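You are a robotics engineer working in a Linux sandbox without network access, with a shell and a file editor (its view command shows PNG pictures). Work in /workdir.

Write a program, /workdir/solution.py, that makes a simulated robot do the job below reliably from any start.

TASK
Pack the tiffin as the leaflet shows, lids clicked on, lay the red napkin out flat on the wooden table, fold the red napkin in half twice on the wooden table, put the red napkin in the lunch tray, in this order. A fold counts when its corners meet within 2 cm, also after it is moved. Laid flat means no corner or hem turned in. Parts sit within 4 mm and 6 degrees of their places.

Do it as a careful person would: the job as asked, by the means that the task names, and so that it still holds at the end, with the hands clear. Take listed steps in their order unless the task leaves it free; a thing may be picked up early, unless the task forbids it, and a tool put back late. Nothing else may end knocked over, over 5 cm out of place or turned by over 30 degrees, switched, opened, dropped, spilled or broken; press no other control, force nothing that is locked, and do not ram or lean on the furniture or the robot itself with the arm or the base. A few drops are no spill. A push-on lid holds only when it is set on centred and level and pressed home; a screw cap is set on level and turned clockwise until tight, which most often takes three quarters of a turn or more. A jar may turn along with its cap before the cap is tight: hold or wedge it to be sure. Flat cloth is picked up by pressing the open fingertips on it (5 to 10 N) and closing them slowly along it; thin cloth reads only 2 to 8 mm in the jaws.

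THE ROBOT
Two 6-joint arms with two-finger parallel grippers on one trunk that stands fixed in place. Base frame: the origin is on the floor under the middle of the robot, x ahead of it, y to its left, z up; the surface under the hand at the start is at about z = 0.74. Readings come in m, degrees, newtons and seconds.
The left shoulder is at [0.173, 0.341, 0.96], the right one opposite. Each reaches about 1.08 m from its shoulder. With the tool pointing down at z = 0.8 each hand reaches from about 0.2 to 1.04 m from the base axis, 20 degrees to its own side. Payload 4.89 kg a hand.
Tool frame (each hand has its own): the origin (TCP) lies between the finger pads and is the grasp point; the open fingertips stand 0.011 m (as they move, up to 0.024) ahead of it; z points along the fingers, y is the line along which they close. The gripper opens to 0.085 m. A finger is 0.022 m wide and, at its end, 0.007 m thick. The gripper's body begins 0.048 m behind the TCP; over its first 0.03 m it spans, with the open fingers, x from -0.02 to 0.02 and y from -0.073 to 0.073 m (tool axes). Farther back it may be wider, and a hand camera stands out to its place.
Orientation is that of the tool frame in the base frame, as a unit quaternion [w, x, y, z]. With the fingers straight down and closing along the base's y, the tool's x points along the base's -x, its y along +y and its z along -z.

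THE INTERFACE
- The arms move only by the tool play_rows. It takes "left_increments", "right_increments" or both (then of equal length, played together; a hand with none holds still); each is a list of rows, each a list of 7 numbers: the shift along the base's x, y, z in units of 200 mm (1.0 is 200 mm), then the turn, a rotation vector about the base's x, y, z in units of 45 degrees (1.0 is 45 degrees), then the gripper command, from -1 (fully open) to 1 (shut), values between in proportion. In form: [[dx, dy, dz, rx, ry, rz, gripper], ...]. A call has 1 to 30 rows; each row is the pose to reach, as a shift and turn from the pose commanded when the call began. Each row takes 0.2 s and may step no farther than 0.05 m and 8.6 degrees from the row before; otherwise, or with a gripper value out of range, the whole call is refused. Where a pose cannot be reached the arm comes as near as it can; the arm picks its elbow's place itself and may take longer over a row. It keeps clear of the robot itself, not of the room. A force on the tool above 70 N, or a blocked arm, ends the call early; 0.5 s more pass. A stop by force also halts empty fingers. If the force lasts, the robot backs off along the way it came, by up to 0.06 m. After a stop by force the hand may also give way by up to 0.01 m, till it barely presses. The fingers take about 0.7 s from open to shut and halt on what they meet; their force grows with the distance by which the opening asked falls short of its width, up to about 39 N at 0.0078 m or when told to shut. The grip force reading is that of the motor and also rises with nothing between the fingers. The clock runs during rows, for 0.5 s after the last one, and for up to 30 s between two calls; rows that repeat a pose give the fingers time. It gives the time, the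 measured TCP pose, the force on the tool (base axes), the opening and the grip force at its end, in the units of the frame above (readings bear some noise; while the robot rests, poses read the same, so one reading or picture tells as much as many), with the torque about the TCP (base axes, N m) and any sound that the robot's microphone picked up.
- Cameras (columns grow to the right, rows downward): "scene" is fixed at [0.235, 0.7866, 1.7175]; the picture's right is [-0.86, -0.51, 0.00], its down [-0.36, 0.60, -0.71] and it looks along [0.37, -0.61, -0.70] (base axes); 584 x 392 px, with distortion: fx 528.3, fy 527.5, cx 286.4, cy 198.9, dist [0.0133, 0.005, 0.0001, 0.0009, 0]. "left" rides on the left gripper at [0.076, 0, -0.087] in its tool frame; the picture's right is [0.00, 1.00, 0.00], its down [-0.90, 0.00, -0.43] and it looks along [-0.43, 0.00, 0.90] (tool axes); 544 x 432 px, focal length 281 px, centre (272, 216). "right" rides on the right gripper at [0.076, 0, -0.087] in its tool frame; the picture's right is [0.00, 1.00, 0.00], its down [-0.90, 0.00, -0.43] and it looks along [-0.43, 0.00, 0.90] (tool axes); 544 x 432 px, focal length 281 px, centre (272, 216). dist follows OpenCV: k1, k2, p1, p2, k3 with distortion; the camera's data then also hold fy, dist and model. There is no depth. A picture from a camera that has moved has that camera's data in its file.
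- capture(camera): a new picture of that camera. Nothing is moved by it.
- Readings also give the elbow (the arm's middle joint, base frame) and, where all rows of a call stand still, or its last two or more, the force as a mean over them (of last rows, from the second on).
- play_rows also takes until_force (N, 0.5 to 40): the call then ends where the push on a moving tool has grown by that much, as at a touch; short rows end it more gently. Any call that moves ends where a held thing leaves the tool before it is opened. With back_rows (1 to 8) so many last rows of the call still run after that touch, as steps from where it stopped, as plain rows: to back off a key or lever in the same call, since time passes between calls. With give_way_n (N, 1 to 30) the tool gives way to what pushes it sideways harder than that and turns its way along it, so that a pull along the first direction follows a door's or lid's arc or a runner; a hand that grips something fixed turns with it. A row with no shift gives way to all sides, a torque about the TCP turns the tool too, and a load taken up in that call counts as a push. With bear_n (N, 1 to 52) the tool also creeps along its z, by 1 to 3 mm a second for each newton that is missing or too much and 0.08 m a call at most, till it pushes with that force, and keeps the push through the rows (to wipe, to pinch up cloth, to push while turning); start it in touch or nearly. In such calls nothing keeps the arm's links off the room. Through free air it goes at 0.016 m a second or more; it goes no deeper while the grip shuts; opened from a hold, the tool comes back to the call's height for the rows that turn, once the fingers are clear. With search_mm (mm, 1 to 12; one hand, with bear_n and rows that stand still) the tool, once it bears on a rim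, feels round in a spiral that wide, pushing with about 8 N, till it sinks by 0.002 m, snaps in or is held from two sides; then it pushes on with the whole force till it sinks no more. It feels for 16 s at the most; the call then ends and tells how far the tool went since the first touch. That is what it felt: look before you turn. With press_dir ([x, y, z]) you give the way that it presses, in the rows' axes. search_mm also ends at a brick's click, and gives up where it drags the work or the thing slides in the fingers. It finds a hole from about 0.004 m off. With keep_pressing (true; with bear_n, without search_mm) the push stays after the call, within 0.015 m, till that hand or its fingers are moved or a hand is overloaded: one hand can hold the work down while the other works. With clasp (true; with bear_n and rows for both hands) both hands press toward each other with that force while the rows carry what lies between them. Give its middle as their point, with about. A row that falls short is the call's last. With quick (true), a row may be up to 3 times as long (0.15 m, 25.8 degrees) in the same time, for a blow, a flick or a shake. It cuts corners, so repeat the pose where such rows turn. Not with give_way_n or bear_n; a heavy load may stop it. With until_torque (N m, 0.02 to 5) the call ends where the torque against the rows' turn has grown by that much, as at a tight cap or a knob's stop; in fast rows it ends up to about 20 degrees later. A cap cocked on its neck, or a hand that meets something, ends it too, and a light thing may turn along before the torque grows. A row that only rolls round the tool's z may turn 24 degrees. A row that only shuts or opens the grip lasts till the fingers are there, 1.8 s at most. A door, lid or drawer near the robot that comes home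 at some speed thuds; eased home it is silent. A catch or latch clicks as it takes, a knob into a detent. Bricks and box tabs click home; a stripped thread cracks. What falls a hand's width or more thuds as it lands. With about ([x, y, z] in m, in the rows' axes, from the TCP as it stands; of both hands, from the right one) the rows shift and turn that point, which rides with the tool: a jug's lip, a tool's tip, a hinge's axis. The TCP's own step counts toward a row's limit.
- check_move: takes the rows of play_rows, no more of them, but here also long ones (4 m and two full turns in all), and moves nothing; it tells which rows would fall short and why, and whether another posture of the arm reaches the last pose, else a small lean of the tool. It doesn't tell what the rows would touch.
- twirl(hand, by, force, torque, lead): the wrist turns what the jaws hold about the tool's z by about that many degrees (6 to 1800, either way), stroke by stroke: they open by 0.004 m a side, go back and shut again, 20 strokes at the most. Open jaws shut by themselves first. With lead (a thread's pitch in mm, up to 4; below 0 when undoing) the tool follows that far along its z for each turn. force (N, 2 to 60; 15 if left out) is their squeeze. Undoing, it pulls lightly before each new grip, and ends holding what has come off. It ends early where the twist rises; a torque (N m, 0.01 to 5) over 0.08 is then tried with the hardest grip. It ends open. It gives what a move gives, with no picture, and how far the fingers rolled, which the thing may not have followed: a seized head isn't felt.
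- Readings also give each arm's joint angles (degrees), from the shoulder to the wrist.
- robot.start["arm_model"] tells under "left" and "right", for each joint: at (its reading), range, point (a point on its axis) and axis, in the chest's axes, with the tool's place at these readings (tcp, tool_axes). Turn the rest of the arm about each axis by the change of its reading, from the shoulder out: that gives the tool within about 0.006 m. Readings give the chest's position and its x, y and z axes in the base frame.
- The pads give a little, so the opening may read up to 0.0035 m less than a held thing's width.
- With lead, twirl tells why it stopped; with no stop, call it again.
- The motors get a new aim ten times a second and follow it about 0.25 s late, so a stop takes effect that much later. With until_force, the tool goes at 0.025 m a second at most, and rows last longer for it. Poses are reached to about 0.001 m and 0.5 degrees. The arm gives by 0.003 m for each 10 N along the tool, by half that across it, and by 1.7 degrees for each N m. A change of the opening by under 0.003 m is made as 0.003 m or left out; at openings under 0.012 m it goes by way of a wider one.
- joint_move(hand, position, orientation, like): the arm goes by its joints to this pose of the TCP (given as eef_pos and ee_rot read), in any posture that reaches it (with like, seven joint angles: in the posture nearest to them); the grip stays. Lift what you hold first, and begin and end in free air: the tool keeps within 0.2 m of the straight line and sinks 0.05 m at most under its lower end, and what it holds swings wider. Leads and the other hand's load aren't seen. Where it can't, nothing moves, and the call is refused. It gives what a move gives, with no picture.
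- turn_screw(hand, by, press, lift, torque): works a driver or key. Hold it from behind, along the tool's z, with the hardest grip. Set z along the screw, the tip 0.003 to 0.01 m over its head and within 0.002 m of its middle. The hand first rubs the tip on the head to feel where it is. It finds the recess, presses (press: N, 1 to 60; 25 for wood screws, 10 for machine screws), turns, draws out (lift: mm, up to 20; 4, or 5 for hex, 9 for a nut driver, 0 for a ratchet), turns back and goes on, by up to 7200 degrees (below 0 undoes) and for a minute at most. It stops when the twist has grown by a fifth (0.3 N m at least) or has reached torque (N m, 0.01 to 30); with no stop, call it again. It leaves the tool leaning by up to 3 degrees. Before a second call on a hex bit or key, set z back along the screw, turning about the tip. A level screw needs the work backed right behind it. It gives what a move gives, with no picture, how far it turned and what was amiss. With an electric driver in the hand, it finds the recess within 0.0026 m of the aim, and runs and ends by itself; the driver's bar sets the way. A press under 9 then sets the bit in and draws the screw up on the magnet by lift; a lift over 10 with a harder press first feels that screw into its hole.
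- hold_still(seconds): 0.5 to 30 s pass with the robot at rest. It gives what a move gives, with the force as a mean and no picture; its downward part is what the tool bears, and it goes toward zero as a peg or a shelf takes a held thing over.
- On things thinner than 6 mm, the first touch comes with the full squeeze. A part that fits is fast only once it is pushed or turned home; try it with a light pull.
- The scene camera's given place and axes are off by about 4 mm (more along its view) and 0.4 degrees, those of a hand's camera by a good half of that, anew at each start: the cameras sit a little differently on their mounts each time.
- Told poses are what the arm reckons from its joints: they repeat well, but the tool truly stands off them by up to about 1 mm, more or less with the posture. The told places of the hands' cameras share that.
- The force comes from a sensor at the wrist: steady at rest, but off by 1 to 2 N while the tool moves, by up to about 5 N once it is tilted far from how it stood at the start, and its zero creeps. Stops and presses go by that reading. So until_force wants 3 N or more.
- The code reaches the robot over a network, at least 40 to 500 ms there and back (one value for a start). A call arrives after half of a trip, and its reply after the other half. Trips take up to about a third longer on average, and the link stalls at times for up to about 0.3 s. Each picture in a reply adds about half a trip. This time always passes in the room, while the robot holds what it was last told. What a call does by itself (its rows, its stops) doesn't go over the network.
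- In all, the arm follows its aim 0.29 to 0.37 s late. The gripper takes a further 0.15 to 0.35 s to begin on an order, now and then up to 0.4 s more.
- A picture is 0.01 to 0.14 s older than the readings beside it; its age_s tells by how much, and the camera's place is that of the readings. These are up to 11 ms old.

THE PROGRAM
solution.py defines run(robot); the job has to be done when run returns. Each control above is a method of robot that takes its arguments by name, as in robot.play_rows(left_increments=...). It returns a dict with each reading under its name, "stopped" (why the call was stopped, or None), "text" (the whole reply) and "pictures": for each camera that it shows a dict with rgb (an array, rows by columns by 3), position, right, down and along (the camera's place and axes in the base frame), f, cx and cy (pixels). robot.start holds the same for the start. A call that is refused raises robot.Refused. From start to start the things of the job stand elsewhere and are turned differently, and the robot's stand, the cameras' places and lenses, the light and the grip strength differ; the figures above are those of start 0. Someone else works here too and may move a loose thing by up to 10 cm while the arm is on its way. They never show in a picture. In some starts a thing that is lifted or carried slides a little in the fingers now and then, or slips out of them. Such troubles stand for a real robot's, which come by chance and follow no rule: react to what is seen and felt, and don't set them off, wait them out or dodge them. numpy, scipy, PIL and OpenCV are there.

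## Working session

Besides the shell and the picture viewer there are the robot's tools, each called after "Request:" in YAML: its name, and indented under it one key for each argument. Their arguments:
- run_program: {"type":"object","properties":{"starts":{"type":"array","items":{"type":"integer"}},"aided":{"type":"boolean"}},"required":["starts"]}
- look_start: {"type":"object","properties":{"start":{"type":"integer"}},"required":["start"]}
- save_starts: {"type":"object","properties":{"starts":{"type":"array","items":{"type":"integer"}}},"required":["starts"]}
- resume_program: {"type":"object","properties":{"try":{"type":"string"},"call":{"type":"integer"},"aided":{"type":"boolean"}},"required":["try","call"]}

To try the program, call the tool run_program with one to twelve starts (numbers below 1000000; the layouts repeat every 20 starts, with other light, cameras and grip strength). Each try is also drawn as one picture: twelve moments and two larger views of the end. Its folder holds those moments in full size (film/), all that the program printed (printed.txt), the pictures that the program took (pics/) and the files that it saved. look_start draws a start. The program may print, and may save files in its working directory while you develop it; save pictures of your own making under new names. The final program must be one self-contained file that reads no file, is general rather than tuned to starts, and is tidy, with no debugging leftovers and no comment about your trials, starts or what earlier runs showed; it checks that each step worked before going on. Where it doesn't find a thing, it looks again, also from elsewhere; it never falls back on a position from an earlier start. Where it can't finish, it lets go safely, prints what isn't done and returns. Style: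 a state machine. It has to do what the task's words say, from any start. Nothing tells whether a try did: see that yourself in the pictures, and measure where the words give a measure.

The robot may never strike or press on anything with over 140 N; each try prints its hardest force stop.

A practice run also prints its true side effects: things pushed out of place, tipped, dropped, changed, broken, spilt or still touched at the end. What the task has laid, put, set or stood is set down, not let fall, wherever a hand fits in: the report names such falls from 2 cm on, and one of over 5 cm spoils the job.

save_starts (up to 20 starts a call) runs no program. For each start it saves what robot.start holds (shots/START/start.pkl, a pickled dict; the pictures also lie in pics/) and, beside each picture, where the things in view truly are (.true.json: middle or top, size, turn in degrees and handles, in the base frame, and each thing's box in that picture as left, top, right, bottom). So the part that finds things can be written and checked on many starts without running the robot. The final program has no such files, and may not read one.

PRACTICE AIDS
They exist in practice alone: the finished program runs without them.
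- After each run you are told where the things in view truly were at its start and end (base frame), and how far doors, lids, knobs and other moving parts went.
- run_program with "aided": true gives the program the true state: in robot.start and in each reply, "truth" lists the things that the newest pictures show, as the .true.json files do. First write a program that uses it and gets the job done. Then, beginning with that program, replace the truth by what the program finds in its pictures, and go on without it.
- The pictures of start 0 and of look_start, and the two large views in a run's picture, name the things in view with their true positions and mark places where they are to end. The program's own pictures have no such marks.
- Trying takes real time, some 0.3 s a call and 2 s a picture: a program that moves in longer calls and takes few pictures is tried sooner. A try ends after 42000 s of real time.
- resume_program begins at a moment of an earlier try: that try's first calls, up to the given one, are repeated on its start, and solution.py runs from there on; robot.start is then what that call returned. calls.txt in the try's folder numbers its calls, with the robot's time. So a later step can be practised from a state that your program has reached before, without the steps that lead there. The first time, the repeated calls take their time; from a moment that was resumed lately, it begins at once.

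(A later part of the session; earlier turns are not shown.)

```bash
cd /workdir && cat src/a_head.py src/c_rims.py && cat dev/build.sh
```

```text
"""Packs the tiffin, lays the napkin out flat, folds it twice and puts it in the tray.

Lengths are in metres and in the base frame, angles in degrees, forces in newtons.
"""
import collections
import contextlib
import enum
import itertools
from dataclasses import dataclass, replace
from typing import Callable

import cv2
import numpy as np
from scipy import ndimage
from scipy.optimize import least_squares
from scipy.spatial.transform import Rotation

LEFT, RIGHT = 'left', 'right'
TABLE = 0.740
BOARD = TABLE + 0.008
OPEN = 0.085
WRIST = 0.24    # from the TCP back to the wrist
UP = np.array([0.0, 0.0, 1.0])
ARM_BASES = {LEFT: np.array([0.06, 0.42]), RIGHT: np.array([0.06, -0.42])}


class Trouble(Exception):
    """A step did not work out."""


# ---------------------------------------------------------------- geometry

def at(point, z):
    return np.array([point[0], point[1], z], float)


def length(vector):
    return float(np.linalg.norm(vector))


def unit(vector):
    return np.asarray(vector, float) / max(length(vector), 1e-9)


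def heading(vector):
    return float(np.degrees(np.arctan2(vector[1], vector[0])))


def slant(vector):
    """The angle between a unit vector and the vertical."""
    return float(np.degrees(np.arccos(min(vector[2], 1.0))))


def toward(angle):
    return np.array([np.cos(np.radians(angle)), np.sin(np.radians(angle)), 0.0])


def turn(axis, angle):
    return Rotation.from_rotvec(unit(axis) * angle, degrees=True)


def swing(start, end, most=180.0):
    """The shortest turn that takes one unit vector to another, or so many degrees of it."""
    return turn(np.cross(start, end), min(most, np.degrees(np.arccos(np.clip(start @ end, -1, 1)))))


def down(yaw=0.0):
    """Fingers straight down; at yaw 0 they close along y and the camera is on the robot's side."""
    return turn(UP, yaw) * turn([0, 1, 0], 180)


def tip_length(gap):
    """How far the fingertips stand ahead of the TCP at this opening."""
    return float(np.interp(gap, [0, 0.02, 0.04, 0.06, 0.073, OPEN], [0.024, 0.024, 0.0228, 0.0193, 0.0158, 0.011]))


def stretch(hand, point):
    """How far a point lies beyond the easy reach of a hand that points straight down."""
    return max(0.0, length(point[:2] - ARM_BASES[hand]) - 0.84)


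# ---------------------------------------------------------------- finding the tiffin's parts

@dataclass
class Disc:
    """Where a round part is: the middle of its rim and the way its axis points."""
    centre: np.ndarray
    axis: np.ndarray
    fallen: int = 0     # 1 if it lies askew or on its side, 2 if upside down; the pose then tells where to grip it
    lie: float = None   # the heading along which it has tipped

    @property
    def tilt(self):
        return slant(self.axis)

    def spokes(self, count):
        angles = np.linspace(0, 2 * np.pi, count, endpoint=False)
        return swing(UP, self.axis).apply(np.column_stack([np.cos(angles), np.sin(angles), 0 * angles]))

    def numbers(self):
        return np.r_[self.centre, self.axis[:2] / self.axis[2]]

    @staticmethod
    def of(numbers):
        return Disc(np.array(numbers[:3]), unit([numbers[3], numbers[4], 1.0]))


def bright_line(channel):
    return lambda inside, on, outside: channel(on) - (channel(inside) + channel(outside)) / 2


def bright_face(channel):
    return lambda inside, on, outside: channel(inside) - channel(outside)


def any_border(inside, on, outside):
    return np.abs(inside - outside).max(-1)


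@dataclass(frozen=True)
class Circle:
    """A round edge of a part."""
    radius: float
    edge: Callable      # how much the colours inside, on and outside it look like this edge
    width: float = 0.0  # how far to each side those colours are taken, at the least


@dataclass(frozen=True)
class Part:
    name: str
    radius: float       # of its rim
    height: float       # of that rim over the part's foot
    circles: tuple      # the edges that are traced
    cue: Callable       # what the rim looks like from afar
    suits: Callable     # whether the colours at fractions of the radius are this part's
    lean: float         # the greatest tilt that is looked for at first
    tint: Callable = None   # whether a colour is one that only this part has


def holds_cutlets(band):
    return band(orange, 0, 0.8, 75) + 4 * band(fried, 0, 0.8, 95) > 45


STEEL_RIM = (Circle(0.0518, any_border), Circle(0.0494, any_border))
TIN = Part('bottom tin', 0.0507, 0.046, STEEL_RIM, bright_line(white),
           lambda band: not holds_cutlets(band) and band(navy, 0, 0.5, 95) < 30, 12)
TUB = Part('mayo tub', 0.0205, 0.028, (Circle(0.02045, bright_line(yellow), 0.0022),), bright_line(yellow),
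           lambda band: band(lemon, 0.95, 1.05) > 15 and band(lemon, 0, 0.6) > -15, 30)
OVERTURNED_TUB = replace(TUB, circles=(Circle(0.021, any_border),))
TUB_LID = Part('tub lid', 0.0255, 0.012, (Circle(0.0256, bright_face(white)),), bright_face(white),
               lambda band: band(white, 0, 0.85, 5) > max(100, 0.6 * band(grey, 0, 0.85, 80))
               and band(lemon, 0, 0.9, 70) < 15, 30)
RING = Part('cooling ring', 0.047, 0.019, (Circle(0.0469, bright_face(cyan), 0.0015),), bright_face(cyan),
            lambda band: band(cyan, 0.7, 0.95, 75) > 40, 18, lambda rgb: cyan(rgb) > 0.25 * blue(rgb))
SUNK_RING = Part('cooling ring', 0.046, 0.019, (Circle(0.0453, bright_face(blue)),), bright_face(blue),
                 lambda band: band(cyan, 0.7, 0.95, 75) > 20, 6)
CUTLET_TIN = Part('cutlet tin', 0.0507, 0.050, STEEL_RIM, bright_line(white), holds_cutlets, 12, lambda rgb: fried(rgb) > 2)
LID = Part('tiffin lid', 0.052, 0.0085, (Circle(0.052, any_border),), any_border,
           lambda band: band(navy, 0, 0.5, 90) > 30, 12, lambda rgb: navy(rgb) > 25)
EDGE_CONTRAST = 6.0


def pixel_size(view, point):
    return length(view.origin - point) / view.picture['f']


def colours_suit(view, part, disc):
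    def band(channel, inner, outer, percentile=50):
        radii = part.radius * np.sqrt(np.linspace(inner ** 2, outer ** 2, 6))
        values = channel(view.colours(disc.centre + radii[:, None, None] * disc.spokes(24)))
        return np.nanpercentile(values, percentile) if np.isfinite(values).any() else np.nan
    return bool(part.suits(band))


def looks_hollow(views, part, disc):
    """Whether the part shows the inner edge of a wall, as it does with its open side up."""
    points = disc.centre + part.radius * np.linspace(0.7, 0.95, 8)[:, None, None] * disc.spokes(24)
    colours = np.hstack([view.colours(points) for view in views])
    return np.nanmedian(np.abs(colours[2:] - colours[:-2]).max((0, 2))) > 20


def lying_tub(view, around, reach):
    """Where to grip a tub that shows as a yellow oblong near a point, with the oblong's proportion; else None."""
    grid = plan_grid(at(around, BOARD + TUB.radius), reach, 0.001)
    corners = patch_corners(grid, ndimage.binary_closing(deep_yellow(view.colours(grid)), np.ones((15, 15))))
    if corners is None:
        return None
    along, across = sorted([corners[1] - corners[0], corners[2] - corners[1]], key=length)
    if length(along) < 0.02 or not 0.036 < length(across) < 0.062:
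        return None
    centre = view.origin + (at(corners.mean(0), grid[0, 0, 2]) - view.origin) * 0.043 / length(across)
    print('  oblong', round(length(along) * 1000, 1), round(length(across) * 1000, 1), centre * 1000, heading(along), _truth.get('mini mayo tub'))  #DBG
    grip = Disc(at(centre, max(centre[2] + 0.006, TABLE + TUB.height)), UP, 1, (heading(along) + 90) % 180 - 90)
    return grip, length(along) / length(across)


def likely_places(view, part, around, reach, most=4):
    """Spots within reach of a point that have rim-like edges all round them, the best first."""
    step = 0.002
    grid = plan_grid(around, reach + part.radius + 0.01, step)
    slack = cv2.getStructuringElement(cv2.MORPH_ELLIPSE, (3, 3))
    plan, width = view.colours(grid), max(0.0022, 1.8 * pixel_size(view, around))

    def shifted(image, offset):
        matrix = np.float32([[1, 0, -offset[1] / step], [0, 1, -offset[0] / step]])
        return cv2.warpAffine(image, matrix, grid.shape[:2], borderMode=cv2.BORDER_REPLICATE)

    votes = 0
    for spoke in Disc(around, UP).spokes(32):
        strength = part.cue(shifted(plan, -width * spoke), plan, shifted(plan, width * spoke))
        vote = np.nan_to_num(np.clip(strength / (3 * EDGE_CONTRAST), 0, 1), nan=0.25).astype(np.float32)
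        votes = votes + shifted(cv2.dilate(vote, slack), part.radius * spoke) / 32
    votes = cv2.GaussianBlur(votes, (0, 0), 0.7) * (np.linalg.norm(grid - around, axis=-1) <= reach)
    peaks = (votes == ndimage.maximum_filter(votes, 11)) & (votes > 0.3)
    places = (Disc(place, UP) for place in grid[peaks][np.argsort(-votes[peaks])])
    return [place for place in places if colours_suit(view, part, place)][:most]


def outline(view, circle, disc, count):
    """Points on an edge, and steps of one pixel across it."""
    spokes = disc.spokes(count)
    points = disc.centre + circle.radius * spokes
    pixels_per_mm = np.linalg.norm(view.pixels(points + 0.001 * spokes) - view.pixels(points), axis=-1)
    return points, 0.001 * spokes / pixels_per_mm[:, None]


def edge_strength(view, circle, points, across):
    across = across * np.maximum(1.3, circle.width / np.linalg.norm(across, axis=-1, keepdims=True))
    return circle.edge(view.colours(points - across), view.colours(points), view.colours(points + across))


def around_pose(guess, slack, step, lean, heights=(0.0,)):
    """Shifts and tilts of a guess."""
    centres = np.vstack([plan_grid(guess.centre + z * UP, slack, step).reshape(-1, 3) for z in heights])
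    return centres, [guess.axis] + [turn(toward(way), tilt).apply(guess.axis) for tilt in np.arange(6, lean + 1, 6)
                                    for way in np.arange(0, 360, 60 if tilt < 10 else 30)]


def likely_poses(views, part, centres, axes):
    """For each axis the middle that puts the part's outline best on edges; the best of these first."""
    scored, middle = [], centres.mean(0)
    for axis in axes:
        strengths = []
        for view, circle in itertools.product(views, part.circles):
            points, across = outline(view, circle, Disc(middle, axis), 32)
            strengths.append(edge_strength(view, circle, (centres - middle)[:, None] + points, across))
        votes = np.tanh(np.nan_to_num(np.hstack(strengths), nan=EDGE_CONTRAST) / (3 * EDGE_CONTRAST))
        scores = votes.mean(-1) - 0.05 * length(axis - axes[0])
        scored.append((scores.max(), Disc(centres[scores.argmax()], axis)))
    return [disc for _, disc in sorted(scored, key=lambda entry: -entry[0])]


def trace(view, part, disc):
    """The edges next to the part's outline: their pixels and radii, and at how many points they were sought."""
    offsets = np.linspace(-3, 3, 41)
    pixels, radii, sought = [], [], 0
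    for circle in part.circles:
        points, across = outline(view, circle, disc, 60)
        probes = points[:, None] + offsets[:, None] * across[:, None]
        strength = edge_strength(view, circle, probes, across[:, None])
        seen = np.isfinite(strength).all(-1)
        strength = ndimage.gaussian_filter1d(np.nan_to_num(strength), 3, mode='nearest')
        peaks = (strength == ndimage.maximum_filter1d(strength, 9)) & (strength > EDGE_CONTRAST) & (np.abs(offsets) < 2.6)
        good = seen & peaks.any(-1)
        pixels.append(view.pixels(probes[good, np.where(peaks, np.abs(offsets), np.inf)[good].argmin(-1)]))
        radii += [circle.radius] * good.sum()
        sought += max(seen.sum(), 0.55 * len(seen))
    return np.vstack(pixels), np.array(radii), sought


def misses(view, disc, traced):
    """By how many pixels the traced edges miss the outline of a part in this pose."""
    pixels, radii, _ = traced
    spokes = view.on_plane(pixels, disc.centre, disc.axis) - disc.centre
    lengths = np.linalg.norm(spokes, axis=-1)
    on_outline = view.pixels(disc.centre + spokes * (radii / lengths)[:, None])
    return np.sign(lengths - radii) * np.linalg.norm(pixels - on_outline, axis=-1)


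def agreement(views, part, disc):
    """The share of the part's outline that lies on edges, in the view where that is least."""
    traces = [(view, trace(view, part, disc)) for view in views]
    return float(min(np.sum(np.abs(misses(view, disc, traced)) < 0.9) / traced[2] for view, traced in traces))


def softened(errors):
    """Errors in pixels, weighed so that stray edges count for little."""
    return errors / np.sqrt(0.2 + 0.3 * errors ** 2)


def fit_pose(views, part, disc, prior=None, spread=(1, 1, 0.01, 1, 1)):
    """Fits the part's outline in all views. Gives its pose and how well the views agree with it."""
    expected = (prior or disc).numbers()
    for _ in range(3):
        traces = [(view, trace(view, part, disc)) for view in views]

        def errors(numbers):
            found = [softened(misses(view, Disc.of(numbers), traced)) for view, traced in traces]
            return np.concatenate(found + [(numbers - expected) / spread])

        disc = Disc.of(least_squares(errors, disc.numbers(), x_scale=[1, 1, 1, 30, 30], max_nfev=10).x)
    return disc, agreement(views, part, disc)


def best_fit(views, part, tries, spread, prior=None):
    """Fits from the likeliest of the middles and axes to try, and keeps the fit that agrees best."""
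    fits = [fit_pose(views, part, disc, prior, spread) for disc in likely_poses(views, part, *tries)[:4]]
    return next(fit for fit in fits if fit[1] > max(share for _, share in fits) - 0.05)


def spot(view, part, around, reach):
    """The part's pose as one picture shows it within reach of a point, and how well it fits; or None and zero."""
    best, best_share = None, 0.0
    for place in likely_places(view, part, around, reach):
        tries = around_pose(place, 0.005, max(0.001, pixel_size(view, around) * 0.8), part.lean)
        disc, share = best_fit([view], part, tries, (1, 1, 0.003, 0.1, 0.1))
        if share > max(best_share, 0.55) and disc.tilt < part.lean + 10 and colours_suit(view, part, disc):
            best, best_share = disc, share
    return best, best_share


def close_fit(views, part, guess):
    """The part's pose near a guess, and how well it fits. It is level unless a tilt fits the views clearly better."""
    centres, axes = around_pose(guess, 0.003, 0.001, 12, np.arange(-0.008, 0.009, 0.002))
    tilted = best_fit(views, part, (centres, axes), (1, 1, 0.01, 1, 1))
    level = best_fit(views, part, (centres, [UP]), (1, 1, 0.01, 0.005, 0.005))
    gain = np.mean([agreement([view], part, tilted[0]) - agreement([view], part, level[0]) for view in views])
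    return tilted if gain > 0.09 else level


def read(image, pixels):
    return ndimage.map_coordinates(image, np.moveaxis(pixels, -1, 0)[::-1], order=1)


def edge_field(view):
    """For each pixel, the way in which an edge runs there, as a complex number of twice its angle."""
    slope_down, slope_right = np.nan_to_num(np.gradient(view.balanced, axis=(0, 1)))
    squares = ((slope_down - 1j * slope_right) ** 2).sum(-1)
    return squares / (np.abs(squares) + EDGE_CONTRAST ** 2)


def edge_support(view, field, part, middles, axes):
    """For each of many poses, how well the edges run along what can be seen of the part's rim and foot."""
    level, angles = np.cross(axes, UP), np.linspace(0, 2 * np.pi, 20, endpoint=False)[:, None, None]
    spokes = (np.cos(angles) * level + np.sin(angles) * np.cross(axes, level)) / np.linalg.norm(level, axis=-1)[:, None]
    to_camera, support = view.origin - middles.mean(0), 0
    for face in (axes, -axes):
        pixels = view.pixels(middles + part.height / 2 * face + part.radius * spokes)
        runs = (np.roll(pixels, 1, 0) - np.roll(pixels, -1, 0)) @ [1, 1j]
        in_sight = np.maximum(spokes @ to_camera, face @ to_camera) > 0
        support += (in_sight * read(field, pixels) * np.exp(-2j * np.angle(runs))).real.mean(0)
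    return support


def tinted_spot(views, part, around):
    """Where near a point pictures taken all round show the part's own colour, and the way it faces; else None."""
    tints = [ndimage.gaussian_filter(np.float32(part.tint(view.balanced)), 8) for view in views]
    points = np.array([plan_grid(at(around, BOARD + z), 0.25, 0.008) for z in np.arange(0.01, 0.12, 0.008)])
    votes = np.array([read(tint, view.pixels(points)) for view, tint in zip(views, tints)])
    tinted = largest_patch(votes.sum(0) > max(0.25, 0.7 * votes.sum(0).max()))
    if not tinted.any():
        return None
    point = points[tinted].mean(0)
    return Disc(point, unit(votes[:, tinted].mean(1) @ [unit(view.origin - point) for view in views]))


def any_pose(views, part, guess):
    """The pose of a part at any tilt near a rough guess, and how well it fits the views."""
    random = np.random.default_rng(0)
    middles, axes = random.normal(guess.centre, 0.015, (40000, 3)), random.normal(size=(40000, 3))
    for blur, kept in ((6, 500), (4, 200), (3, 100), (2, 50), (1.5, 20), (1, 1)):
        axes /= np.linalg.norm(axes, axis=-1, keepdims=True)
        support = sum(edge_support(view, ndimage.gaussian_filter(edge_field(view), blur), part, middles, axes) for view in views)
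        lowest = middles[:, 2] - part.radius * np.hypot(*axes[:, :2].T) - part.height / 2 * np.abs(axes[:, 2])
        support[lowest < TABLE - 0.004] = 0
        best = np.argsort(-support)[:kept].repeat(4000 // kept)
        middle, axis = middles[best[0]], axes[best[0]] * np.copysign(1, axes[best[0]] @ guess.axis)
        middles, axes = random.normal(middles[best], 0.0007 * blur), random.normal(axes[best], 0.02 * blur)
    return Disc(middle + part.height / 2 * axis, axis), support.max() / len(views)


def fit_mount(views, part, discs, height):
    """How the camera sits on the hand, from pictures taken from several sides of one rim at a known height."""
    spread = np.array([0.003] * 3 + [0.003] * 3)
    numbers = np.r_[np.zeros(6), np.mean([disc.numbers() for disc in discs], 0)]
    for _ in range(3):
        traces = [(view, trace(view, part, disc)) for view, disc in zip(views, discs)]

        def errors(trial):
            for view in views:
                view.remount(trial[:6])
            found = [softened(misses(view, Disc.of(trial[6:]), traced)) / 2 for view, traced in traces]
            return np.concatenate(found + [trial[:6] / spread, [(trial[8] - height) / 0.0005]])

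        if not numbers[:6].any():
            # Where the views disagree about the part's middle gives a first guess at the camera's shift.
            rows = np.vstack([np.hstack([-view.axes, np.eye(3)[:, :2]]) for view in views])
            seen = np.concatenate([disc.centre - height * UP for disc in discs])
            numbers[[0, 1, 2, 6, 7]], numbers[8] = np.linalg.lstsq(rows, seen, rcond=None)[0], height
        numbers = least_squares(errors, numbers, x_scale=[1] * 9 + [30, 30]).x
        errors(numbers)
        discs = [Disc.of(numbers[6:])] * len(views)
    return numbers[:6], discs[0]


#!/bin/bash
# build.sh [run file]: development build;  build.sh final: clean build
cd /workdir
if [ "$1" = final ]; then cat src/*.py | grep -v '#DBG' > solution.py; else cat src/*.py dev/hook.py $1 > solution.py; fi
python3 -m py_compile solution.py && wc -l solution.py; date
```

```bash
cd /workdir && sed -n 1,420p src/e_tiffin.py
```

```text
# ---------------------------------------------------------------- packing the tiffin

@dataclass(frozen=True)
class Grasp:
    entry: float        # opening on the way down
    squeeze: float      # opening asked for to hold the part
    width: float        # what the jaws then read
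    leeway: float       # by how much that reading may differ
    release: float      # opening that lets it go
    depth: float        # of the fingertips under the traced rim
    seat: float         # height of that rim over the bottom tin's rim, once the part is in its place
    top: float = 0.0    # of the part's highest point over the traced rim
    side: float = 0.0   # of the jaws from the part's axis
    slack: float = 0.0  # by how much the jaws may miss that axis where room is short


GRASPS = {
    TIN: Grasp(0.024, 0.0, 0.0042, 0.0027, 0.018, 0.018, 0.0, side=0.0505),
    TUB: Grasp(0.060, 0.039, 0.0437, 0.0027, 0.052, 0.015, -0.015, slack=0.008),
    TUB_LID: Grasp(0.066, 0.047, 0.0517, 0.0027, 0.059, 0.0085, -0.0095, top=0.0015, slack=0.006),
    RING: Grasp(0.016, 0.048, 0.047, 0.005, 0.028, 0.0045, -0.023, top=0.002),
    CUTLET_TIN: Grasp(0.022, 0.0, 0.0042, 0.0027, 0.018, 0.018, 0.043, side=0.0505),
    LID: Grasp(0.050, 0.0, 0.026, 0.003, 0.045, -0.011, 0.0455, top=0.026),
}
FINGER = [(0.008, 0.0), (0.012, 0.015), (0.015, 0.03), (0.032, 0.05)]  # its thickness, so far back from its tip
PAD = 0.016     # from the fingertips back to the middle of the pads
CAMERA_CORNER = [0.1, 0.0, -0.065]  # in the tool's axes
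TUB_PARTS = (TUB, TUB_LID)
COVERS = (CUTLET_TIN, LID)
LOOKOUTS = [(0.52, 0.27, 1.10), (0.55, 0.40, 1.05), (0.55, 0.14, 1.05), (0.72, 0.36, 1.02), (0.72, 0.18, 1.02),
            (0.42, 0.30, 1.02), (0.60, -0.02, 1.08), (0.60, 0.55, 1.08)]
MOST_LEAN = 35  # of a hand that picks or places, so that its camera stays above the parts
ROLL_YAW = 105  # the way in which the wrist leans to roll a part over: to the left, off the board
CLICKS = ('snap', 'click')


class Tiffin:
    """Packs the tiffin with the left hand."""

    def __init__(self, rig):
        self.rig = rig
        self.places = {}    # part: where it was last seen
        self.packed = []
        self.board = None   # its corners
        self.held = None    # the part in the jaws
        self.offset = None  # of the middle of its rim, in the tool's axes
        self.doubted = None     # where a part lay when it last seemed not to be between the fingers
        self.sides = collections.deque([(-70, 20), (-20, 70), (-45, 45)])   # yaws to look from; trouble brings on the next pair

    # -- looking

    def top(self):
        """Height of the highest part that is not in the hand."""
        tops = [disc.centre[2] + GRASPS[part].top + part.radius * length(disc.axis[:2])
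                for part, disc in self.places.items() if part is not self.held]
        return max(tops + [BOARD + CUTLET_TIN.height])

    def seat(self, part):
        """Where the middle of the part's rim belongs."""
        return self.places[TIN].centre + GRASPS[part].seat * UP

    def look_from(self, pos, yaw=0.0):
        self.rig.travel({LEFT: Pose(np.array(pos), down(yaw), OPEN)}, self.top() + 0.045, within=0.15)
        return self.rig.look(LEFT)

    def looks(self, part, point):
        """How a part looks at a point: down in the tin the ring shows only its top face."""
        return SUNK_RING if part is RING and TIN in self.places and length(point - self.seat(RING)) < 0.01 else part

    def spot(self, view, part, around, reach):
        """Seeks the part at the height of a point first, then at the other heights where it could lie."""
        loose = BOARD + part.height
        highest = loose if part is TIN else max(BOARD + TIN.height + GRASPS[part].seat, loose + TIN.height)
        fits = []
        for z in [around[2], *np.arange(loose, highest + 0.01, 0.014)]:
            fits.append(spot(view, self.looks(part, at(around, z)), at(around, z), reach))
            if fits[-1][1] > 0.7 or part not in self.places:
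                break
        return max(fits, key=lambda fit: fit[1])[0]

    def spot_anywhere(self, view, part):
        return self.spot(view, part, at(view.tcp + [0.08, 0, 0], BOARD + part.height), view.tcp[2] - BOARD)

    def survey(self):
        """Looks over the table until every part has been seen."""
        for lookout in LOOKOUTS:
            view = self.look_from(lookout)
            for part in GRASPS:
                disc = part not in self.places and self.spot_anywhere(view, part)
                if disc:
                    self.places[part] = disc
            if len(self.places) == len(GRASPS):
                return self.find_board()
        raise Trouble('not found: ' + ', '.join(part.name for part in GRASPS if part not in self.places))

    def find_board(self):
        middle = np.mean([disc.centre for disc in self.places.values()], 0)
        grid = plan_grid(at(middle, BOARD), 0.3, 0.004)
        for shift in (0.0, -0.08, 0.08):
            r, g, b = np.moveaxis(self.look_from(at(middle + [shift, 0, 0], 1.08)).colours(grid), -1, 0)
            self.board = patch_corners(grid, (b > 1.04 * r) & (b < 1.35 * r) & (g > r) & (r > 60))
            if self.board is not None and depth_inside(self.board, self.board.mean(0)) > TIN.radius:
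                return
        raise Trouble('the board under the parts is not to be seen')

    def close_views(self, part, guess, yaws):
        """Pictures of the part from close by and from several sides, with its pose in each; None if it is not there."""
        views, discs = [], []
        # With the hand a little past the part, the camera looks down into the tin.
        past = 0.03 if part is CUTLET_TIN or length((guess - self.seat(TIN))[:2]) < 0.1 else 0.0
        for yaw in yaws:
            view = self.look_from(at(guess + past * toward(yaw), max(guess[2] + 0.08, self.top() + 0.045)), yaw)
            disc = self.spot(view, part, guess, 0.03)
            if not disc:
                return None
            views.append(view)
            discs.append(disc)
        return views, discs

    def guesses(self, part):
        """Places to seek a part: where it was, where a wider look shows it, in the stack, all over the table."""
        last = self.places[part].centre
        yield last
        for count, lookout in enumerate([at(last - [0.04, 0, 0], 1.02)] + LOOKOUTS):
            disc = self.spot_anywhere(self.look_from(lookout), part)
            if disc and disc.centre[0] < self.board[:, 0].max() + 0.1:
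                yield disc.centre
            if count == 0 and part is not TIN:
                yield self.seat(part)

    def find(self, part, yaws):
        for guess in self.guesses(part):
            found = self.close_views(part, guess, yaws)
            if found:
                return found
        raise Trouble(f'the {part.name} is not to be seen')

    def measure(self, part):
        """The part's pose from two sides."""
        views, discs = self.find(part, self.sides[0])
        guess = Disc.of(np.mean([disc.numbers() for disc in discs], 0))
        disc, share = close_fit(views, self.looks(part, guess.centre), guess)
        overturned = part in TUB_PARTS and looks_hollow(views, part, disc) != (part is TUB)
        if overturned and part is TUB and share < 0.7:
            disc, share = close_fit(views, OVERTURNED_TUB, disc)
        report(self.rig, 'measure', part, disc, share)  #DBG
        if share < 0.45:
            self.places[part] = discs[-1]
            raise Trouble(f'the pictures of the {part.name} do not agree')
        level = np.radians(disc.tilt) * 2 * part.radius < 0.6 * (BOARD - TABLE)
        on_board = depth_inside(self.board, disc.centre) > 0.008 + (0 if level else part.radius)
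        if on_board and abs(disc.centre[2] - part.height - BOARD) < 0.002:
            disc = Disc(at(disc.centre, BOARD + part.height), UP)
        elif level:
            disc.axis = UP
        disc.fallen = 2 * overturned
        self.places[part] = disc
        return disc

    def tub_lies_on_side(self):
        """Whether the tub is found as a yellow patch that is oblong from straight above."""
        for lookout in LOOKOUTS:
            found = lying_tub(self.look_from(lookout), lookout, 0.2)
            for _ in range(2):
                if found:
                    middle = found[0].centre
                    found = lying_tub(self.look_from(at(middle + [0.076, 0, 0], self.top() + 0.07)), middle, 0.05)
            if found and found[1] < 0.85:
                self.places[TUB] = found[0]
                return True
        return False

    def lies_askew(self, part):
        """Whether pictures from all round show the part tipped over or perched on another."""
        views = []
        for reach in (0.15, 0.25):
            views += [self.look_from(at(self.seat(TIN) - reach * toward(yaw), 0.99), yaw) for yaw in (-80, -140, -25, 80, 140, 25)]
            guess = tinted_spot(views, part, self.seat(TIN))
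            disc, support = any_pose(views[:6], part, guess) if guess else (None, 0.0)
            if disc: report(self.rig, 'any', part, disc, support)  #DBG
            if support > 0.45:
                break
        else:
            return False
        for view in views:
            with contextlib.suppress(Trouble):
                self.follow_stack(view)
                break
        perched = disc.centre[2] > BOARD + part.height + 0.015 and length(disc.centre - self.seat(part)) > 0.015
        if perched or disc.tilt > 15:
            self.places[part] = replace(disc, fallen=1, lie=(heading(disc.axis) + 90) % 180 - 90 if disc.tilt > 15 else None)
        return perched or disc.tilt > 15

    def calibrate(self):
        """Finds out how the camera sits on the hand, if it can from a tin that stands flat on the board."""
        part = max((CUTLET_TIN, TIN), key=lambda tin: min(depth_inside(self.board, self.places[tin].centre), 0.02))
        views, discs = self.find(part, (70, -10, -90))
        fits = [close_fit([view], part, disc)[0] for view, disc in zip(views, discs)]
        tilt = np.median([fit.tilt for fit in fits])
        on_board = depth_inside(self.board, fits[1].centre) > (-0.02 if tilt < 3 else 0.01)
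        foot = BOARD if on_board else TABLE + 0.9 * part.radius * np.radians(tilt)
        mount, disc = fit_mount(views, part, fits, foot + part.height)
        report(self.rig, f'mount {mount * 1000}', part, disc, agreement(views, part, disc))  #DBG
        if length(mount[:3]) > 0.015 or agreement(views, part, disc) < 0.45:
            raise Trouble('the pictures for the camera check do not agree')
        self.rig.cameras[LEFT].mount = mount
        self.places[part] = disc

    def follow(self, view, part, disc):
        """How far the part is from where it is expected, if a picture shows it about there and so tilted; else None."""
        found, share = best_fit([view], part, around_pose(disc, 0.004, 0.0007, 0), (1, 1, 0.0005, 0.005, 0.005), disc)
        report(self.rig, f'follow {(found.centre - disc.centre) * 1000}', part, found, share)  #DBG
        return at(found.centre - disc.centre, 0) if share > 0.4 else None

    def shift_stack(self, shift):
        for part in [TIN] + self.packed:
            self.places[part] = Disc(self.places[part].centre + at(shift, 0), UP)

    def follow_stack(self, view):
        """Notes where the stack stands, by its uppermost tin. Gives how far it has moved."""
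        part = CUTLET_TIN if CUTLET_TIN in self.packed else TIN
        shift = self.follow(view, part, Disc(self.seat(part), UP))
        if shift is None:
            now = spot(view, part, self.seat(part), 0.12)[0]
            if not now or now.tilt > 4:
                raise Trouble(f'the {part.name} no longer stands where it did')
            shift = at(now.centre - self.seat(part), 0)
        if length(shift) > 0.0015:
            self.shift_stack(shift)
        return length(shift)

    def clearance(self, part, point):
        """How far a point is from the other parts."""
        return min(length((point - place.centre)[:2]) - other.radius
                   for other, place in self.places.items() if other is not part and other not in self.packed)

    def room(self, part, point):
        """How much room a part would have all round, standing on the board at a point."""
        return min(self.clearance(part, point) - part.radius, depth_inside(self.board, point) - 0.7 * part.radius)

    def free_spot(self, part, rolling=False, blocked=()):
        """The roomiest spot of the board; to roll the part over there, the leaning hand needs room too."""
        def merit(point):
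            for_hand = self.clearance(part, point + 0.08 * toward(ROLL_YAW)) - 0.06 if rolling else np.inf
            from_blocked = [length(point - other) - 0.08 for other in blocked]
            return min(self.room(part, point), for_hand, *from_blocked) - 0.3 * stretch(LEFT, point)

        return max(plan_grid(at(self.board.mean(0), BOARD), 0.15, 0.005).reshape(-1, 3), key=merit)

    def inner_spot(self, part):
        """The nearest spot well inside the board, as far as the part and the fingers have a free way to one."""
        start = self.places[part].centre
        needed = min(self.clearance(part, start) - 0.001, part.radius + 0.025)

        def merit(point):
            barred = any(self.clearance(part, passed) < needed for passed in np.linspace(start, point, 6))
            return min(depth_inside(self.board, point), part.radius + 0.02) - 0.1 * length(point - start) - barred

        return max(plan_grid(start, 0.08, 0.005).reshape(-1, 3), key=merit)

    # -- picking up

    def finger_room(self, part, pose):
        """How much room the other parts and the table leave to a hand that grips a part in this pose."""
        inner, outer = sorted([pose.gap / 2, GRASPS[part].width / 2])
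        points = pose.pos + pose.rot.apply([CAMERA_CORNER] + [
            [x, side * y, tip_length(GRASPS[part].width) - back] for x in (-0.012, 0, 0.012) for side in (-1, 1)
            for thickness, back in FINGER for y in (inner, outer, outer + thickness)])
        gaps = [0.012, 3 * (points[:, 2].min() - TABLE)]
        for other, place in self.places.items():
            if other is not part:
                beside = np.linalg.norm((points - place.centre)[:, :2], axis=-1) - other.radius
                if GRASPS[other].side:
                    within = length((self.places[part].centre - place.centre)[:2]) < other.radius - part.radius / 2
                    beside = (-beside if within else beside) - 0.002
                gaps.append(np.maximum(beside, points[:, 2] - place.centre[2] - GRASPS[other].top).min())
        return min(gaps)

    def grasp_pose(self, part):
        """The way of holding the part that leaves the fingers most room and turns the wrist least."""
        grasp, disc = GRASPS[part], self.places[part]
        yaws, slack = (range(-90, 91, 5), grasp.slack) if disc.lie is None else ([disc.lie], 2 * grasp.slack)
        leans = [MOST_LEAN] + [lean for lean in (20, 5) if 0 < disc.tilt - lean < 50]
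        aims = np.linspace(-1, 1, 5) if slack else [0]
        choices = []
        for yaw, lean, side, miss in itertools.product(yaws, leans, {-grasp.side, grasp.side}, aims):
            square, rot = swing(UP, disc.axis) * down(yaw), swing(UP, disc.axis, lean) * down(yaw)
            pads = disc.centre + square.apply([miss * slack, side, grasp.depth * (1 - 0.25 * abs(miss)) - PAD])
            pose = Pose(pads + rot.apply([0, 0, PAD - tip_length(grasp.width)]), rot, grasp.release if miss else grasp.entry)
            crowding = np.exp(-self.finger_room(part, pose) / 0.004)
            strain = abs(yaw) / 1200 + 6 * stretch(LEFT, pose.pos - rot.apply(WRIST * UP))
            choices.append((crowding + strain + 0.55 * abs(miss) + max(0.0, disc.tilt - lean) / 150, pose))
        pose = min(choices, key=lambda choice: choice[0])[1]
        wrist = pose.pos - pose.rot.apply(WRIST * UP)
        too_far = max(0.0, stretch(LEFT, wrist) - 0.05)
        return replace(pose, rot=swing(UP, unit(at(ARM_BASES[LEFT] - wrist[:2], 0)), np.degrees(too_far / WRIST)) * pose.rot)

    def jaws_hold(self, part):
        return abs(self.rig.gap(LEFT) - GRASPS[part].width) < GRASPS[part].leeway

    def close_on(self, part):
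        for rows in (3, 1):
            self.rig.grip([LEFT], GRASPS[part].squeeze, rows)
            if self.jaws_hold(part):
                self.held = part
                return
        self.rig.grip([LEFT], GRASPS[part].entry)
        raise Trouble(f'the jaws did not close on the {part.name}')

    def pick(self, part):
        rig, grasp, disc = self.rig, GRASPS[part], self.places[part]
        pose = self.grasp_pose(part)
        back = pose.rot.apply(-UP)
        rig.travel({LEFT: pose.shifted(back * (grasp.depth + grasp.top + 0.035))}, self.top() + 0.04, step=0.03)
        touched = rig.feel({LEFT: pose}, step=0.005)
        confirmed = self.doubted is not None and length(disc.centre - self.doubted) < 0.002
        shift = 0 * UP if disc.fallen or confirmed else self.follow(rig.look(LEFT), part, disc)
        self.doubted = None
        if shift is None or length(shift) > 0.003 or (touched and length(rig.pos(LEFT) - pose.pos) > 0.004):
            self.doubted = disc.centre
            raise Trouble(f'the {part.name} is not between the fingers')
        if touched:
            rig.play({LEFT: rig.here(LEFT).shifted(0.003 * back)})
        self.close_on(part)
        self.offset = rig.rot(LEFT).inv().apply(disc.centre - rig.pos(LEFT))
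        self.offset[1] = np.sign(self.offset[1]) * grasp.side

    def in_hand(self):
        """Where the held part should be, by the way it was gripped."""
        rot = self.rig.rot(LEFT)
        return Disc(self.rig.pos(LEFT) + rot.apply(self.offset), rot.apply(-UP))

    def check_grip(self):
        part = self.held
        if not self.jaws_hold(part):
            self.held = None
            raise Trouble(f'the {part.name} slipped out of the fingers')

    def check_hold(self, view):
        """Makes sure that the part still sits in the jaws as it was gripped, and notes how far it has sagged."""
        part, expected = self.held, self.in_hand()
        tries = around_pose(expected, 0.0028, 0.0007, 0, (0.0, -0.001, -0.002))
        found, share = best_fit([view], part, tries, (1, 1, 0.0015, 0.012, 0.012), expected)
        slip = found.centre - expected.centre
        report(self.rig, f'hold {slip * 1000}', part, found, share)  #DBG
        if share < 0.4 and part is RING and not colours_suit(view, part, expected):
            self.held = None
        if share < 0.4 or length(slip[:2]) > 0.003 or found.tilt > 3:
            raise Trouble(f'the {part.name} has slipped')
        self.offset[2] += max(0.0, -slip[2])

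    # -- setting down

    def carrying(self, centre, rot=None):
        """The pose that holds the part level with the middle of its rim at a point."""
        aim = self.rig.aims[LEFT].upright()
        rot = aim.rot if rot is None else rot
        return Pose(centre - rot.apply(self.offset), rot, aim.gap)

    def carry(self, point, rot=None):
        """Carries the part low over the others to above a point."""
        pose = self.carrying(at(point, self.top() + self.held.height + 0.01), rot)
        self.rig.travel({LEFT: pose}, pose.pos[2], step=0.02, within=0.0015)
        self.check_grip()

    def let_go(self):
        rig, grasp = self.rig, GRASPS[self.held]
        rig.grip([LEFT], grasp.release, rows=3)
        self.held = None
        away = rig.rot(LEFT).apply([0, 0, -(grasp.depth + grasp.top + 0.025)])
        rig.play({LEFT: rig.here(LEFT).shifted(away)}, step=0.008)

    def withdraw(self):
        """Lifts the empty hand clear of the parts and unwinds its wrist."""
        rig = self.rig
        clear = rig.here(LEFT).at_height(max(min(rig.pos(LEFT)[2], 1.0), self.top()) + 0.05)
        rig.play({LEFT: clear}, step=0.01)
        rig.move({LEFT: replace(clear, rot=down())}, within=0.15)

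    def draw_in(self, rot):
        """Brings the held part in from the board's border, low over the board. Gives the spot that it is then over."""
        part, point = self.held, self.inner_spot(self.held)
        pose = self.carrying(at(point, BOARD + part.height + 0.008), rot)
        self.rig.move({LEFT: self.rig.aims[LEFT].at_height(pose.pos[2])}, step=0.01)
        self.rig.move({LEFT: pose}, step=0.012)
        self.check_grip()
        return point

    def lower_onto(self, point):
        """Lowers the held part onto a spot of the board. Says whether nothing was in the way."""
        part, rot = self.held, self.rig.aims[LEFT].rot
        self.rig.feel({LEFT: self.carrying(at(point, TABLE + part.height - 0.004), rot)})
        self.places[part], disc = Disc(at(point, BOARD + part.height), UP), self.in_hand()
        return disc.centre[2] < BOARD + part.height + 0.016 + part.radius * length(disc.axis[:2])

    def stand_on_board(self, rot=None, rolling=False):
        """Stands the held part on a free spot, or on another if it meets something there. Gives that spot."""
        tried = []
        for _ in range(4):
            tried.append(self.free_spot(self.held, rolling, tried))
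            self.carry(tried[-1], rot)
            if self.lower_onto(tried[-1]):
                break
        return tried[-1]

    def set_down(self, rot=None):
        self.stand_on_board(rot)
        self.let_go()

    def waiting_place(self, part):
        """Where the held part leaves the stack in view: over it, or beside it if it would hide it."""
        if part not in COVERS:
            return self.seat(part)
        aside = self.rig.rot(LEFT).apply([0, 0.105, 0])
        side = self.offset[1] if GRASPS[part].side else aside @ (self.rig.pos(LEFT) - self.seat(part))
        return self.seat(part) + np.copysign(1, side) * aside

    def lower_into_place(self, part, nudge):
        """Lowers the held part until it rests. Says whether it went home."""
        rig = self.rig
```

```bash
cd /workdir && sed -n 420,800p src/e_tiffin.py; cat src/z_run.py
```

```text
        rig = self.rig
        goal = at(self.places[TUB if part is TUB_LID else TIN].centre, self.seat(part)[2]) + nudge
        self.carry(goal)
        pose = self.carrying(goal)
        if part is RING:
            # The fingers are inside the ring, so they can only go down as far as the tub's lid.
            pose = pose.at_height(self.seat(TUB_LID)[2] + GRASPS[TUB_LID].top + tip_length(GRASPS[RING].release))
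            rig.feel({LEFT: pose}, step=0.003)
            home = rig.pos(LEFT)[2] < pose.pos[2] + 0.005
        else:
            rests = rig.feel({LEFT: pose.shifted(-0.008 * UP)}, step=0.003)
            print('   short', round((rig.pos(LEFT)[2] - pose.pos[2]) * 1000, 1), rests)  #DBG
            if 0.0025 < rig.pos(LEFT)[2] - pose.pos[2] < 0.007:
                rig.press([LEFT], 6, rows=2, search_mm=2)
                print('SEARCHED', part.name, (rig.pos(LEFT) - pose.pos) * 1000)  #DBG
            home = rests and rig.pos(LEFT)[2] < pose.pos[2] + 0.0025
        return home and (part in COVERS or self.follow_stack(rig.look(LEFT)) < 0.003)

    def insert(self, part, nudge):
        for _ in range(3):
            self.carry(self.waiting_place(part))
            view = self.rig.look(LEFT)
            self.check_hold(view)
            if self.follow_stack(view) < 0.004:
                break
        if not self.lower_into_place(part, nudge):
            raise Trouble(f'the {part.name} does not go into its place')
        self.places[part] = Disc(self.seat(part), UP)
        self.let_go()

    # -- the steps

    def stand_tin(self):
        """Says whether the bottom tin stands level and well on the board; moves it to such a place if not."""
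        if CUTLET_TIN in self.packed:
            self.shift_stack(self.measure(CUTLET_TIN).centre - self.seat(CUTLET_TIN))
            return True
        disc = self.measure(TIN)
        for part in self.packed:
            if length(self.places[part].centre - self.seat(part)) > 0.004:
                self.places[part] = Disc(self.seat(part), UP)
        no_better_place = self.room(TIN, self.free_spot(TIN)) < 0.012
        if disc.tilt < 2 and (depth_inside(self.board, disc.centre) > 0.7 * TIN.radius or no_better_place):
            return True
        self.pick(TIN)
        self.set_down()
        return False

    def hemmed_in(self, part):
        """Whether the fingers have failed to get round a part that lies close to another."""
        return self.doubted is not None and self.finger_room(part, self.grasp_pose(part)) < 0.002

    def pull_tub_clear(self):
        """Takes the lying tub by its ends and shifts it to where the fingers fit round it."""
        rig, disc, round_it = self.rig, self.places[TUB], self.grasp_pose(TUB)
        shifts = [0.02 * toward(way) for way in range(0, 360, 30)]
        shift = max(shifts, key=lambda shift: self.finger_room(TUB, round_it.shifted(shift)))
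        pose = Pose(at(disc.centre, round_it.pos[2]), down(disc.lie % 180 - 90), TUB.height + 0.014)
        self.doubted = None
        rig.travel({LEFT: pose.shifted(0.05 * UP)}, self.top() + 0.04)
        rig.feel({LEFT: pose})
        rig.grip([LEFT], TUB.height - 0.004, rows=3)
        rig.feel({LEFT: rig.here(LEFT).shifted(shift + 0.001 * UP)})
        rig.grip([LEFT], pose.gap, rows=3)
        self.withdraw()

    def turn_upright(self, part):
        """Rolls a fallen part over on a free spot, by a quarter turn with each new grip."""
        rig, grasp, disc = self.rig, GRASPS[part], self.places[part]
        middles = [part.height / 2, grasp.width / 2][-disc.fallen:]
        self.pick(part)
        self.carry(disc.centre, down(ROLL_YAW / 2))
        point = self.stand_on_board(down(ROLL_YAW), rolling=True)

        def leaning(lean, height, gap=grasp.squeeze):
            return {LEFT: tips_at(point, ROLL_YAW, grasp.width, lean, height=BOARD - TABLE + height).opened(gap)}

        def shows_tub_bottom():
            face = Disc(point + middles[-1] * UP - part.height / 2 * toward(ROLL_YAW), toward(ROLL_YAW))
            return deep_yellow(rig.look(LEFT).colours(face.centre + 0.007 * face.spokes(12))).mean() > 0.5

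        for middle in middles:
            leans, height, self.held = [20, -70], max(0.001, middle - 0.012), None
            rig.grip([LEFT], grasp.release, rows=3)
            rig.move(leaning(leans[0], height, grasp.release), step=0.005)
            if len(middles) == 1 and shows_tub_bottom():
                leans.reverse()
                rig.move(leaning(leans[0], height, grasp.release), step=0.005)
            self.close_on(part)
            peek2(self, f'regrip {leans}', part)  #DBG
            for lean in leans:
                rig.move(leaning(lean, 0.03), step=0.01)
            rig.feel(leaning(leans[1], 0.0))
            peek2(self, 'rolled', part)  #DBG
        self.let_go()
        rig.move({LEFT: rig.here(LEFT).upright().at_height(self.top() + 0.06)})
        peek2(self, 'left', part)  #DBG

    def seated(self, part):
        """Whether a part that has just been measured sits in its place."""
        disc = self.places[part]
        miss = disc.centre - self.seat(part)
        if part in COVERS and abs(miss[2]) < 0.0025 and disc.tilt < 2:
            # Only a cover that is nested in the stack lies this low and level.
            self.shift_stack(miss)
        elif part not in COVERS and length(miss[:2]) < 0.01:
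            self.follow_stack(self.rig.look(LEFT))
        miss = disc.centre - self.seat(part)
        return length(miss[:2]) < 0.004 and abs(miss[2]) < 0.0035 and disc.tilt < 6

    def put(self, part, failures):
        """Moves a part to its seat, or to a level spot first; after repeated failures it aims a little to one side."""
        disc = self.places[part]
        self.pick(part)
        self.rig.sounds = ''
        lean = self.in_hand().tilt
        askew = disc.fallen or disc.tilt > 2 or lean > 2.5
        levelled = swing(disc.axis, UP, lean + MOST_LEAN) * self.rig.aims[LEFT].rot
        at_border = depth_inside(self.board, disc.centre) < part.radius + 0.01 and self.clearance(part, disc.centre) > part.radius
        draws_in = at_border and part in TUB_PARTS
        point = self.draw_in(levelled) if draws_in else disc.centre
        if not askew:
            self.insert(part, 0.0013 * toward(137 * failures) * (failures > 2))
        elif draws_in and self.room(part, point) > 0:
            self.lower_onto(point)
            self.let_go()
        else:
            self.set_down(levelled)
            peek2(self, 'left', part)  #DBG

    def click(self, part):
        """Presses on the middle of a lid, harder and harder, until it is heard to snap."""
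        rig = self.rig
        pose = Pose(self.seat(part) + (GRASPS[part].top + tip_length(0)) * UP, down(), 0.0)
        rig.travel({LEFT: pose.shifted(0.03 * UP)}, self.top() + 0.04)
        rig.grip([LEFT], 0.0)
        if not rig.feel({LEFT: pose.shifted(-0.007 * UP)}) or rig.pos(LEFT)[2] > pose.pos[2] + 0.004:
            raise Trouble(f'the {part.name} is not under the fingers')
        for force in (20, 30, 40, 52):
            rig.press([LEFT], force, rows=6)
            if any(sound in rig.sounds for sound in CLICKS):
                break
        rig.play({LEFT: pose.shifted(0.05 * UP)}, step=0.01)
        return any(sound in rig.sounds for sound in CLICKS)


# ---------------------------------------------------------------- the state machine

class State(enum.Enum):
    SURVEY = 'finding the parts'
    CALIBRATE = 'checking the camera'
    STAND_TIN = 'standing the bottom tin level'
    FIND_PART = 'looking at a part'
    SEEK_TUB = 'seeking a tub that has rolled'
    PULL_CLEAR = 'pulling a rolled tub clear'
    LOOK_ROUND = 'seeing whether a part has tipped'
    TURN_UPRIGHT = 'turning a fallen part upright'
    PUT_PART = 'putting a part in the tiffin'
    CLICK_LID = 'clicking a lid on'
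    FIND_TRAY = 'finding the tray'
    INSPECT = 'looking at the napkin'
    SPREAD = 'spreading the napkin'
    SHAKE_OUT = 'laying the napkin out'
    SQUARE_UP = 'smoothing the napkin'
    DRAW_TO_EDGE = 'drawing the napkin to the edge'
    FOLD = 'folding the napkin'
    TURN_HALF = 'turning the halved napkin'
    TURN_QUARTER = 'turning the quartered napkin'
    PUT_IN_TRAY = 'putting the napkin in the tray'
    CHECK_TRAY = 'looking into the tray'
    DONE = 'done'


class Job:
    """One method for each state: it does that step and names the next state.

    The tiffin's states check their own work; those of the napkin leave that to INSPECT and CHECK_TRAY.
    """
    PACKING_ORDER = (TUB, TUB_LID, RING, CUTLET_TIN, LID)
    GOALS = ('pack the tiffin', 'lay the napkin out flat', 'fold it once', 'fold it twice', 'put it in the tray')

    def __init__(self, robot):
        self.rig = Rig(robot)
        self.tiffin = Tiffin(self.rig)
        self.napkin = Napkin(self.rig, self.tiffin)
        self.failures = collections.Counter()
        self.laid_flat = False

    def packed(self):
        return LID in self.tiffin.packed

    def part(self):
        return self.PACKING_ORDER[len(self.tiffin.packed)]

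    def part_done(self):
        self.tiffin.packed.append(self.part())
        return State.FIND_TRAY if self.packed() else State.FIND_PART

    def not_done(self):
        return self.GOALS[self.packed() + self.laid_flat + self.napkin.folds:]

    # -- the tiffin's states

    def survey(self):
        self.rig.move({RIGHT: Pose(np.array([0.5, -0.35, 1.05]), down(), OPEN)})
        self.tiffin.survey()
        return State.CALIBRATE

    def calibrate(self):
        self.tiffin.calibrate()
        return State.STAND_TIN

    def stand_tin(self):
        return State.FIND_PART if self.tiffin.stand_tin() else State.STAND_TIN

    def find_part(self):
        if self.tiffin.measure(self.part()).fallen:
            return State.TURN_UPRIGHT
        if not self.tiffin.seated(self.part()):
            return State.PUT_PART
        return State.CLICK_LID if self.part() in (TUB_LID, LID) else self.part_done()

    def seek_tub(self):
        if not self.tiffin.tub_lies_on_side():
            return State.STAND_TIN
        return State.PULL_CLEAR if self.tiffin.hemmed_in(TUB) else State.TURN_UPRIGHT

    def pull_clear(self):
        self.tiffin.pull_tub_clear()
        return State.FIND_PART

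    def look_round(self):
        return State.PUT_PART if self.tiffin.lies_askew(self.part()) else State.STAND_TIN

    def turn_upright(self):
        self.tiffin.turn_upright(self.part())
        return State.FIND_PART

    def put_part(self):
        was_askew = self.tiffin.places[self.part()].fallen
        self.tiffin.put(self.part(), self.failures[self.part()])
        return State.STAND_TIN if was_askew else State.FIND_PART

    def click_lid(self):
        return self.part_done() if self.tiffin.click(self.part()) else State.PUT_PART

    # -- the napkin's states

    def find_tray(self):
        self.napkin.survey()
        return State.INSPECT

    def inspect(self):
        napkin = self.napkin
        sheet = napkin.look()
        overhangs = napkin.overhangs()
        hidden = OVERHANGS[napkin.folds] * (sheet.tip(BACK)[0] < napkin.edge + 0.004)
        while napkin.folds and not sheet.measures(SIZES[napkin.folds][0] - hidden, SIDE / 2, 0.03):
            napkin.folds -= 1
        if napkin.folds:
            if overhangs:
                return State.FOLD if napkin.folds == 1 else State.PUT_IN_TRAY
            if abs(napkin.turn_due()) > 15:
                return State.TURN_HALF if napkin.folds == 1 else State.TURN_QUARTER
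            return State.DRAW_TO_EDGE
        smoothed = self.laid_flat
        self.laid_flat = bool(sheet.measures(SIDE - hidden, SIDE, 0.018) and sheet.dents.max() < 0.012)
        if self.laid_flat:
            if overhangs:
                return State.FOLD
            return State.SQUARE_UP if abs(sheet.skew) > (0.01 if smoothed else 0.004) and not hidden else State.DRAW_TO_EDGE
        far = napkin.far_corners()
        return State.SHAKE_OUT if length(far[LEFT] - far[RIGHT]) > 0.8 * SIDE else State.SPREAD

    def spread(self):
        self.napkin.spread()
        return State.INSPECT

    def shake_out(self):
        self.napkin.shake_out()
        return State.INSPECT

    def square_up(self):
        self.napkin.square_up()
        return State.INSPECT

    def draw_to_edge(self):
        self.napkin.draw_to_edge()
        return State.INSPECT

    def fold(self):
        self.napkin.fold()
        return State.INSPECT

    def turn_half(self):
        self.napkin.turn_half()
        return State.INSPECT

    def turn_quarter(self):
        self.napkin.turn_quarter()
        return State.INSPECT

    def put_in_tray(self):
        self.napkin.put_in_tray()
        return State.CHECK_TRAY

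    def check_tray(self):
        return State.DONE if self.napkin.lies_in_tray() else State.INSPECT

    # -- after trouble

    def let_go(self):
        if self.packed():
            return self.napkin.let_go()
        if self.tiffin.held:
            self.tiffin.set_down()
        self.tiffin.withdraw()

    def after_trouble(self, state):
        """The state to go on from."""
        if state in (State.SURVEY, State.CALIBRATE, State.FIND_TRAY, State.CHECK_TRAY):
            return state
        if self.packed():
            return State.INSPECT
        self.failures[self.part()] += 1
        self.tiffin.sides.rotate(-1)
        if self.part().tint and state is not State.LOOK_ROUND:
            return State.LOOK_ROUND
        return State.SEEK_TUB if state is State.FIND_PART and self.part() is TUB else State.STAND_TIN


def run(robot):
    job, state, visits = Job(robot), State.SURVEY, collections.Counter()
    state = begin(job, robot)  #DBG
    while state is not State.DONE:
        step = state, len(job.tiffin.packed)
        visits[step] += 1
        if visits[step] > (60 if state is State.INSPECT else 12):
            print('Not done:', ', '.join(job.not_done()))
            return
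        if stop_here(job, state, visits[step]): return  #DBG
        try:
            state = getattr(job, state.name.lower())()
        except (Trouble, robot.Refused) as trouble:
            print(f'While {state.value}: {trouble}')
            with contextlib.suppress(Trouble, robot.Refused):
                job.let_go()
            state = job.after_trouble(state)
```

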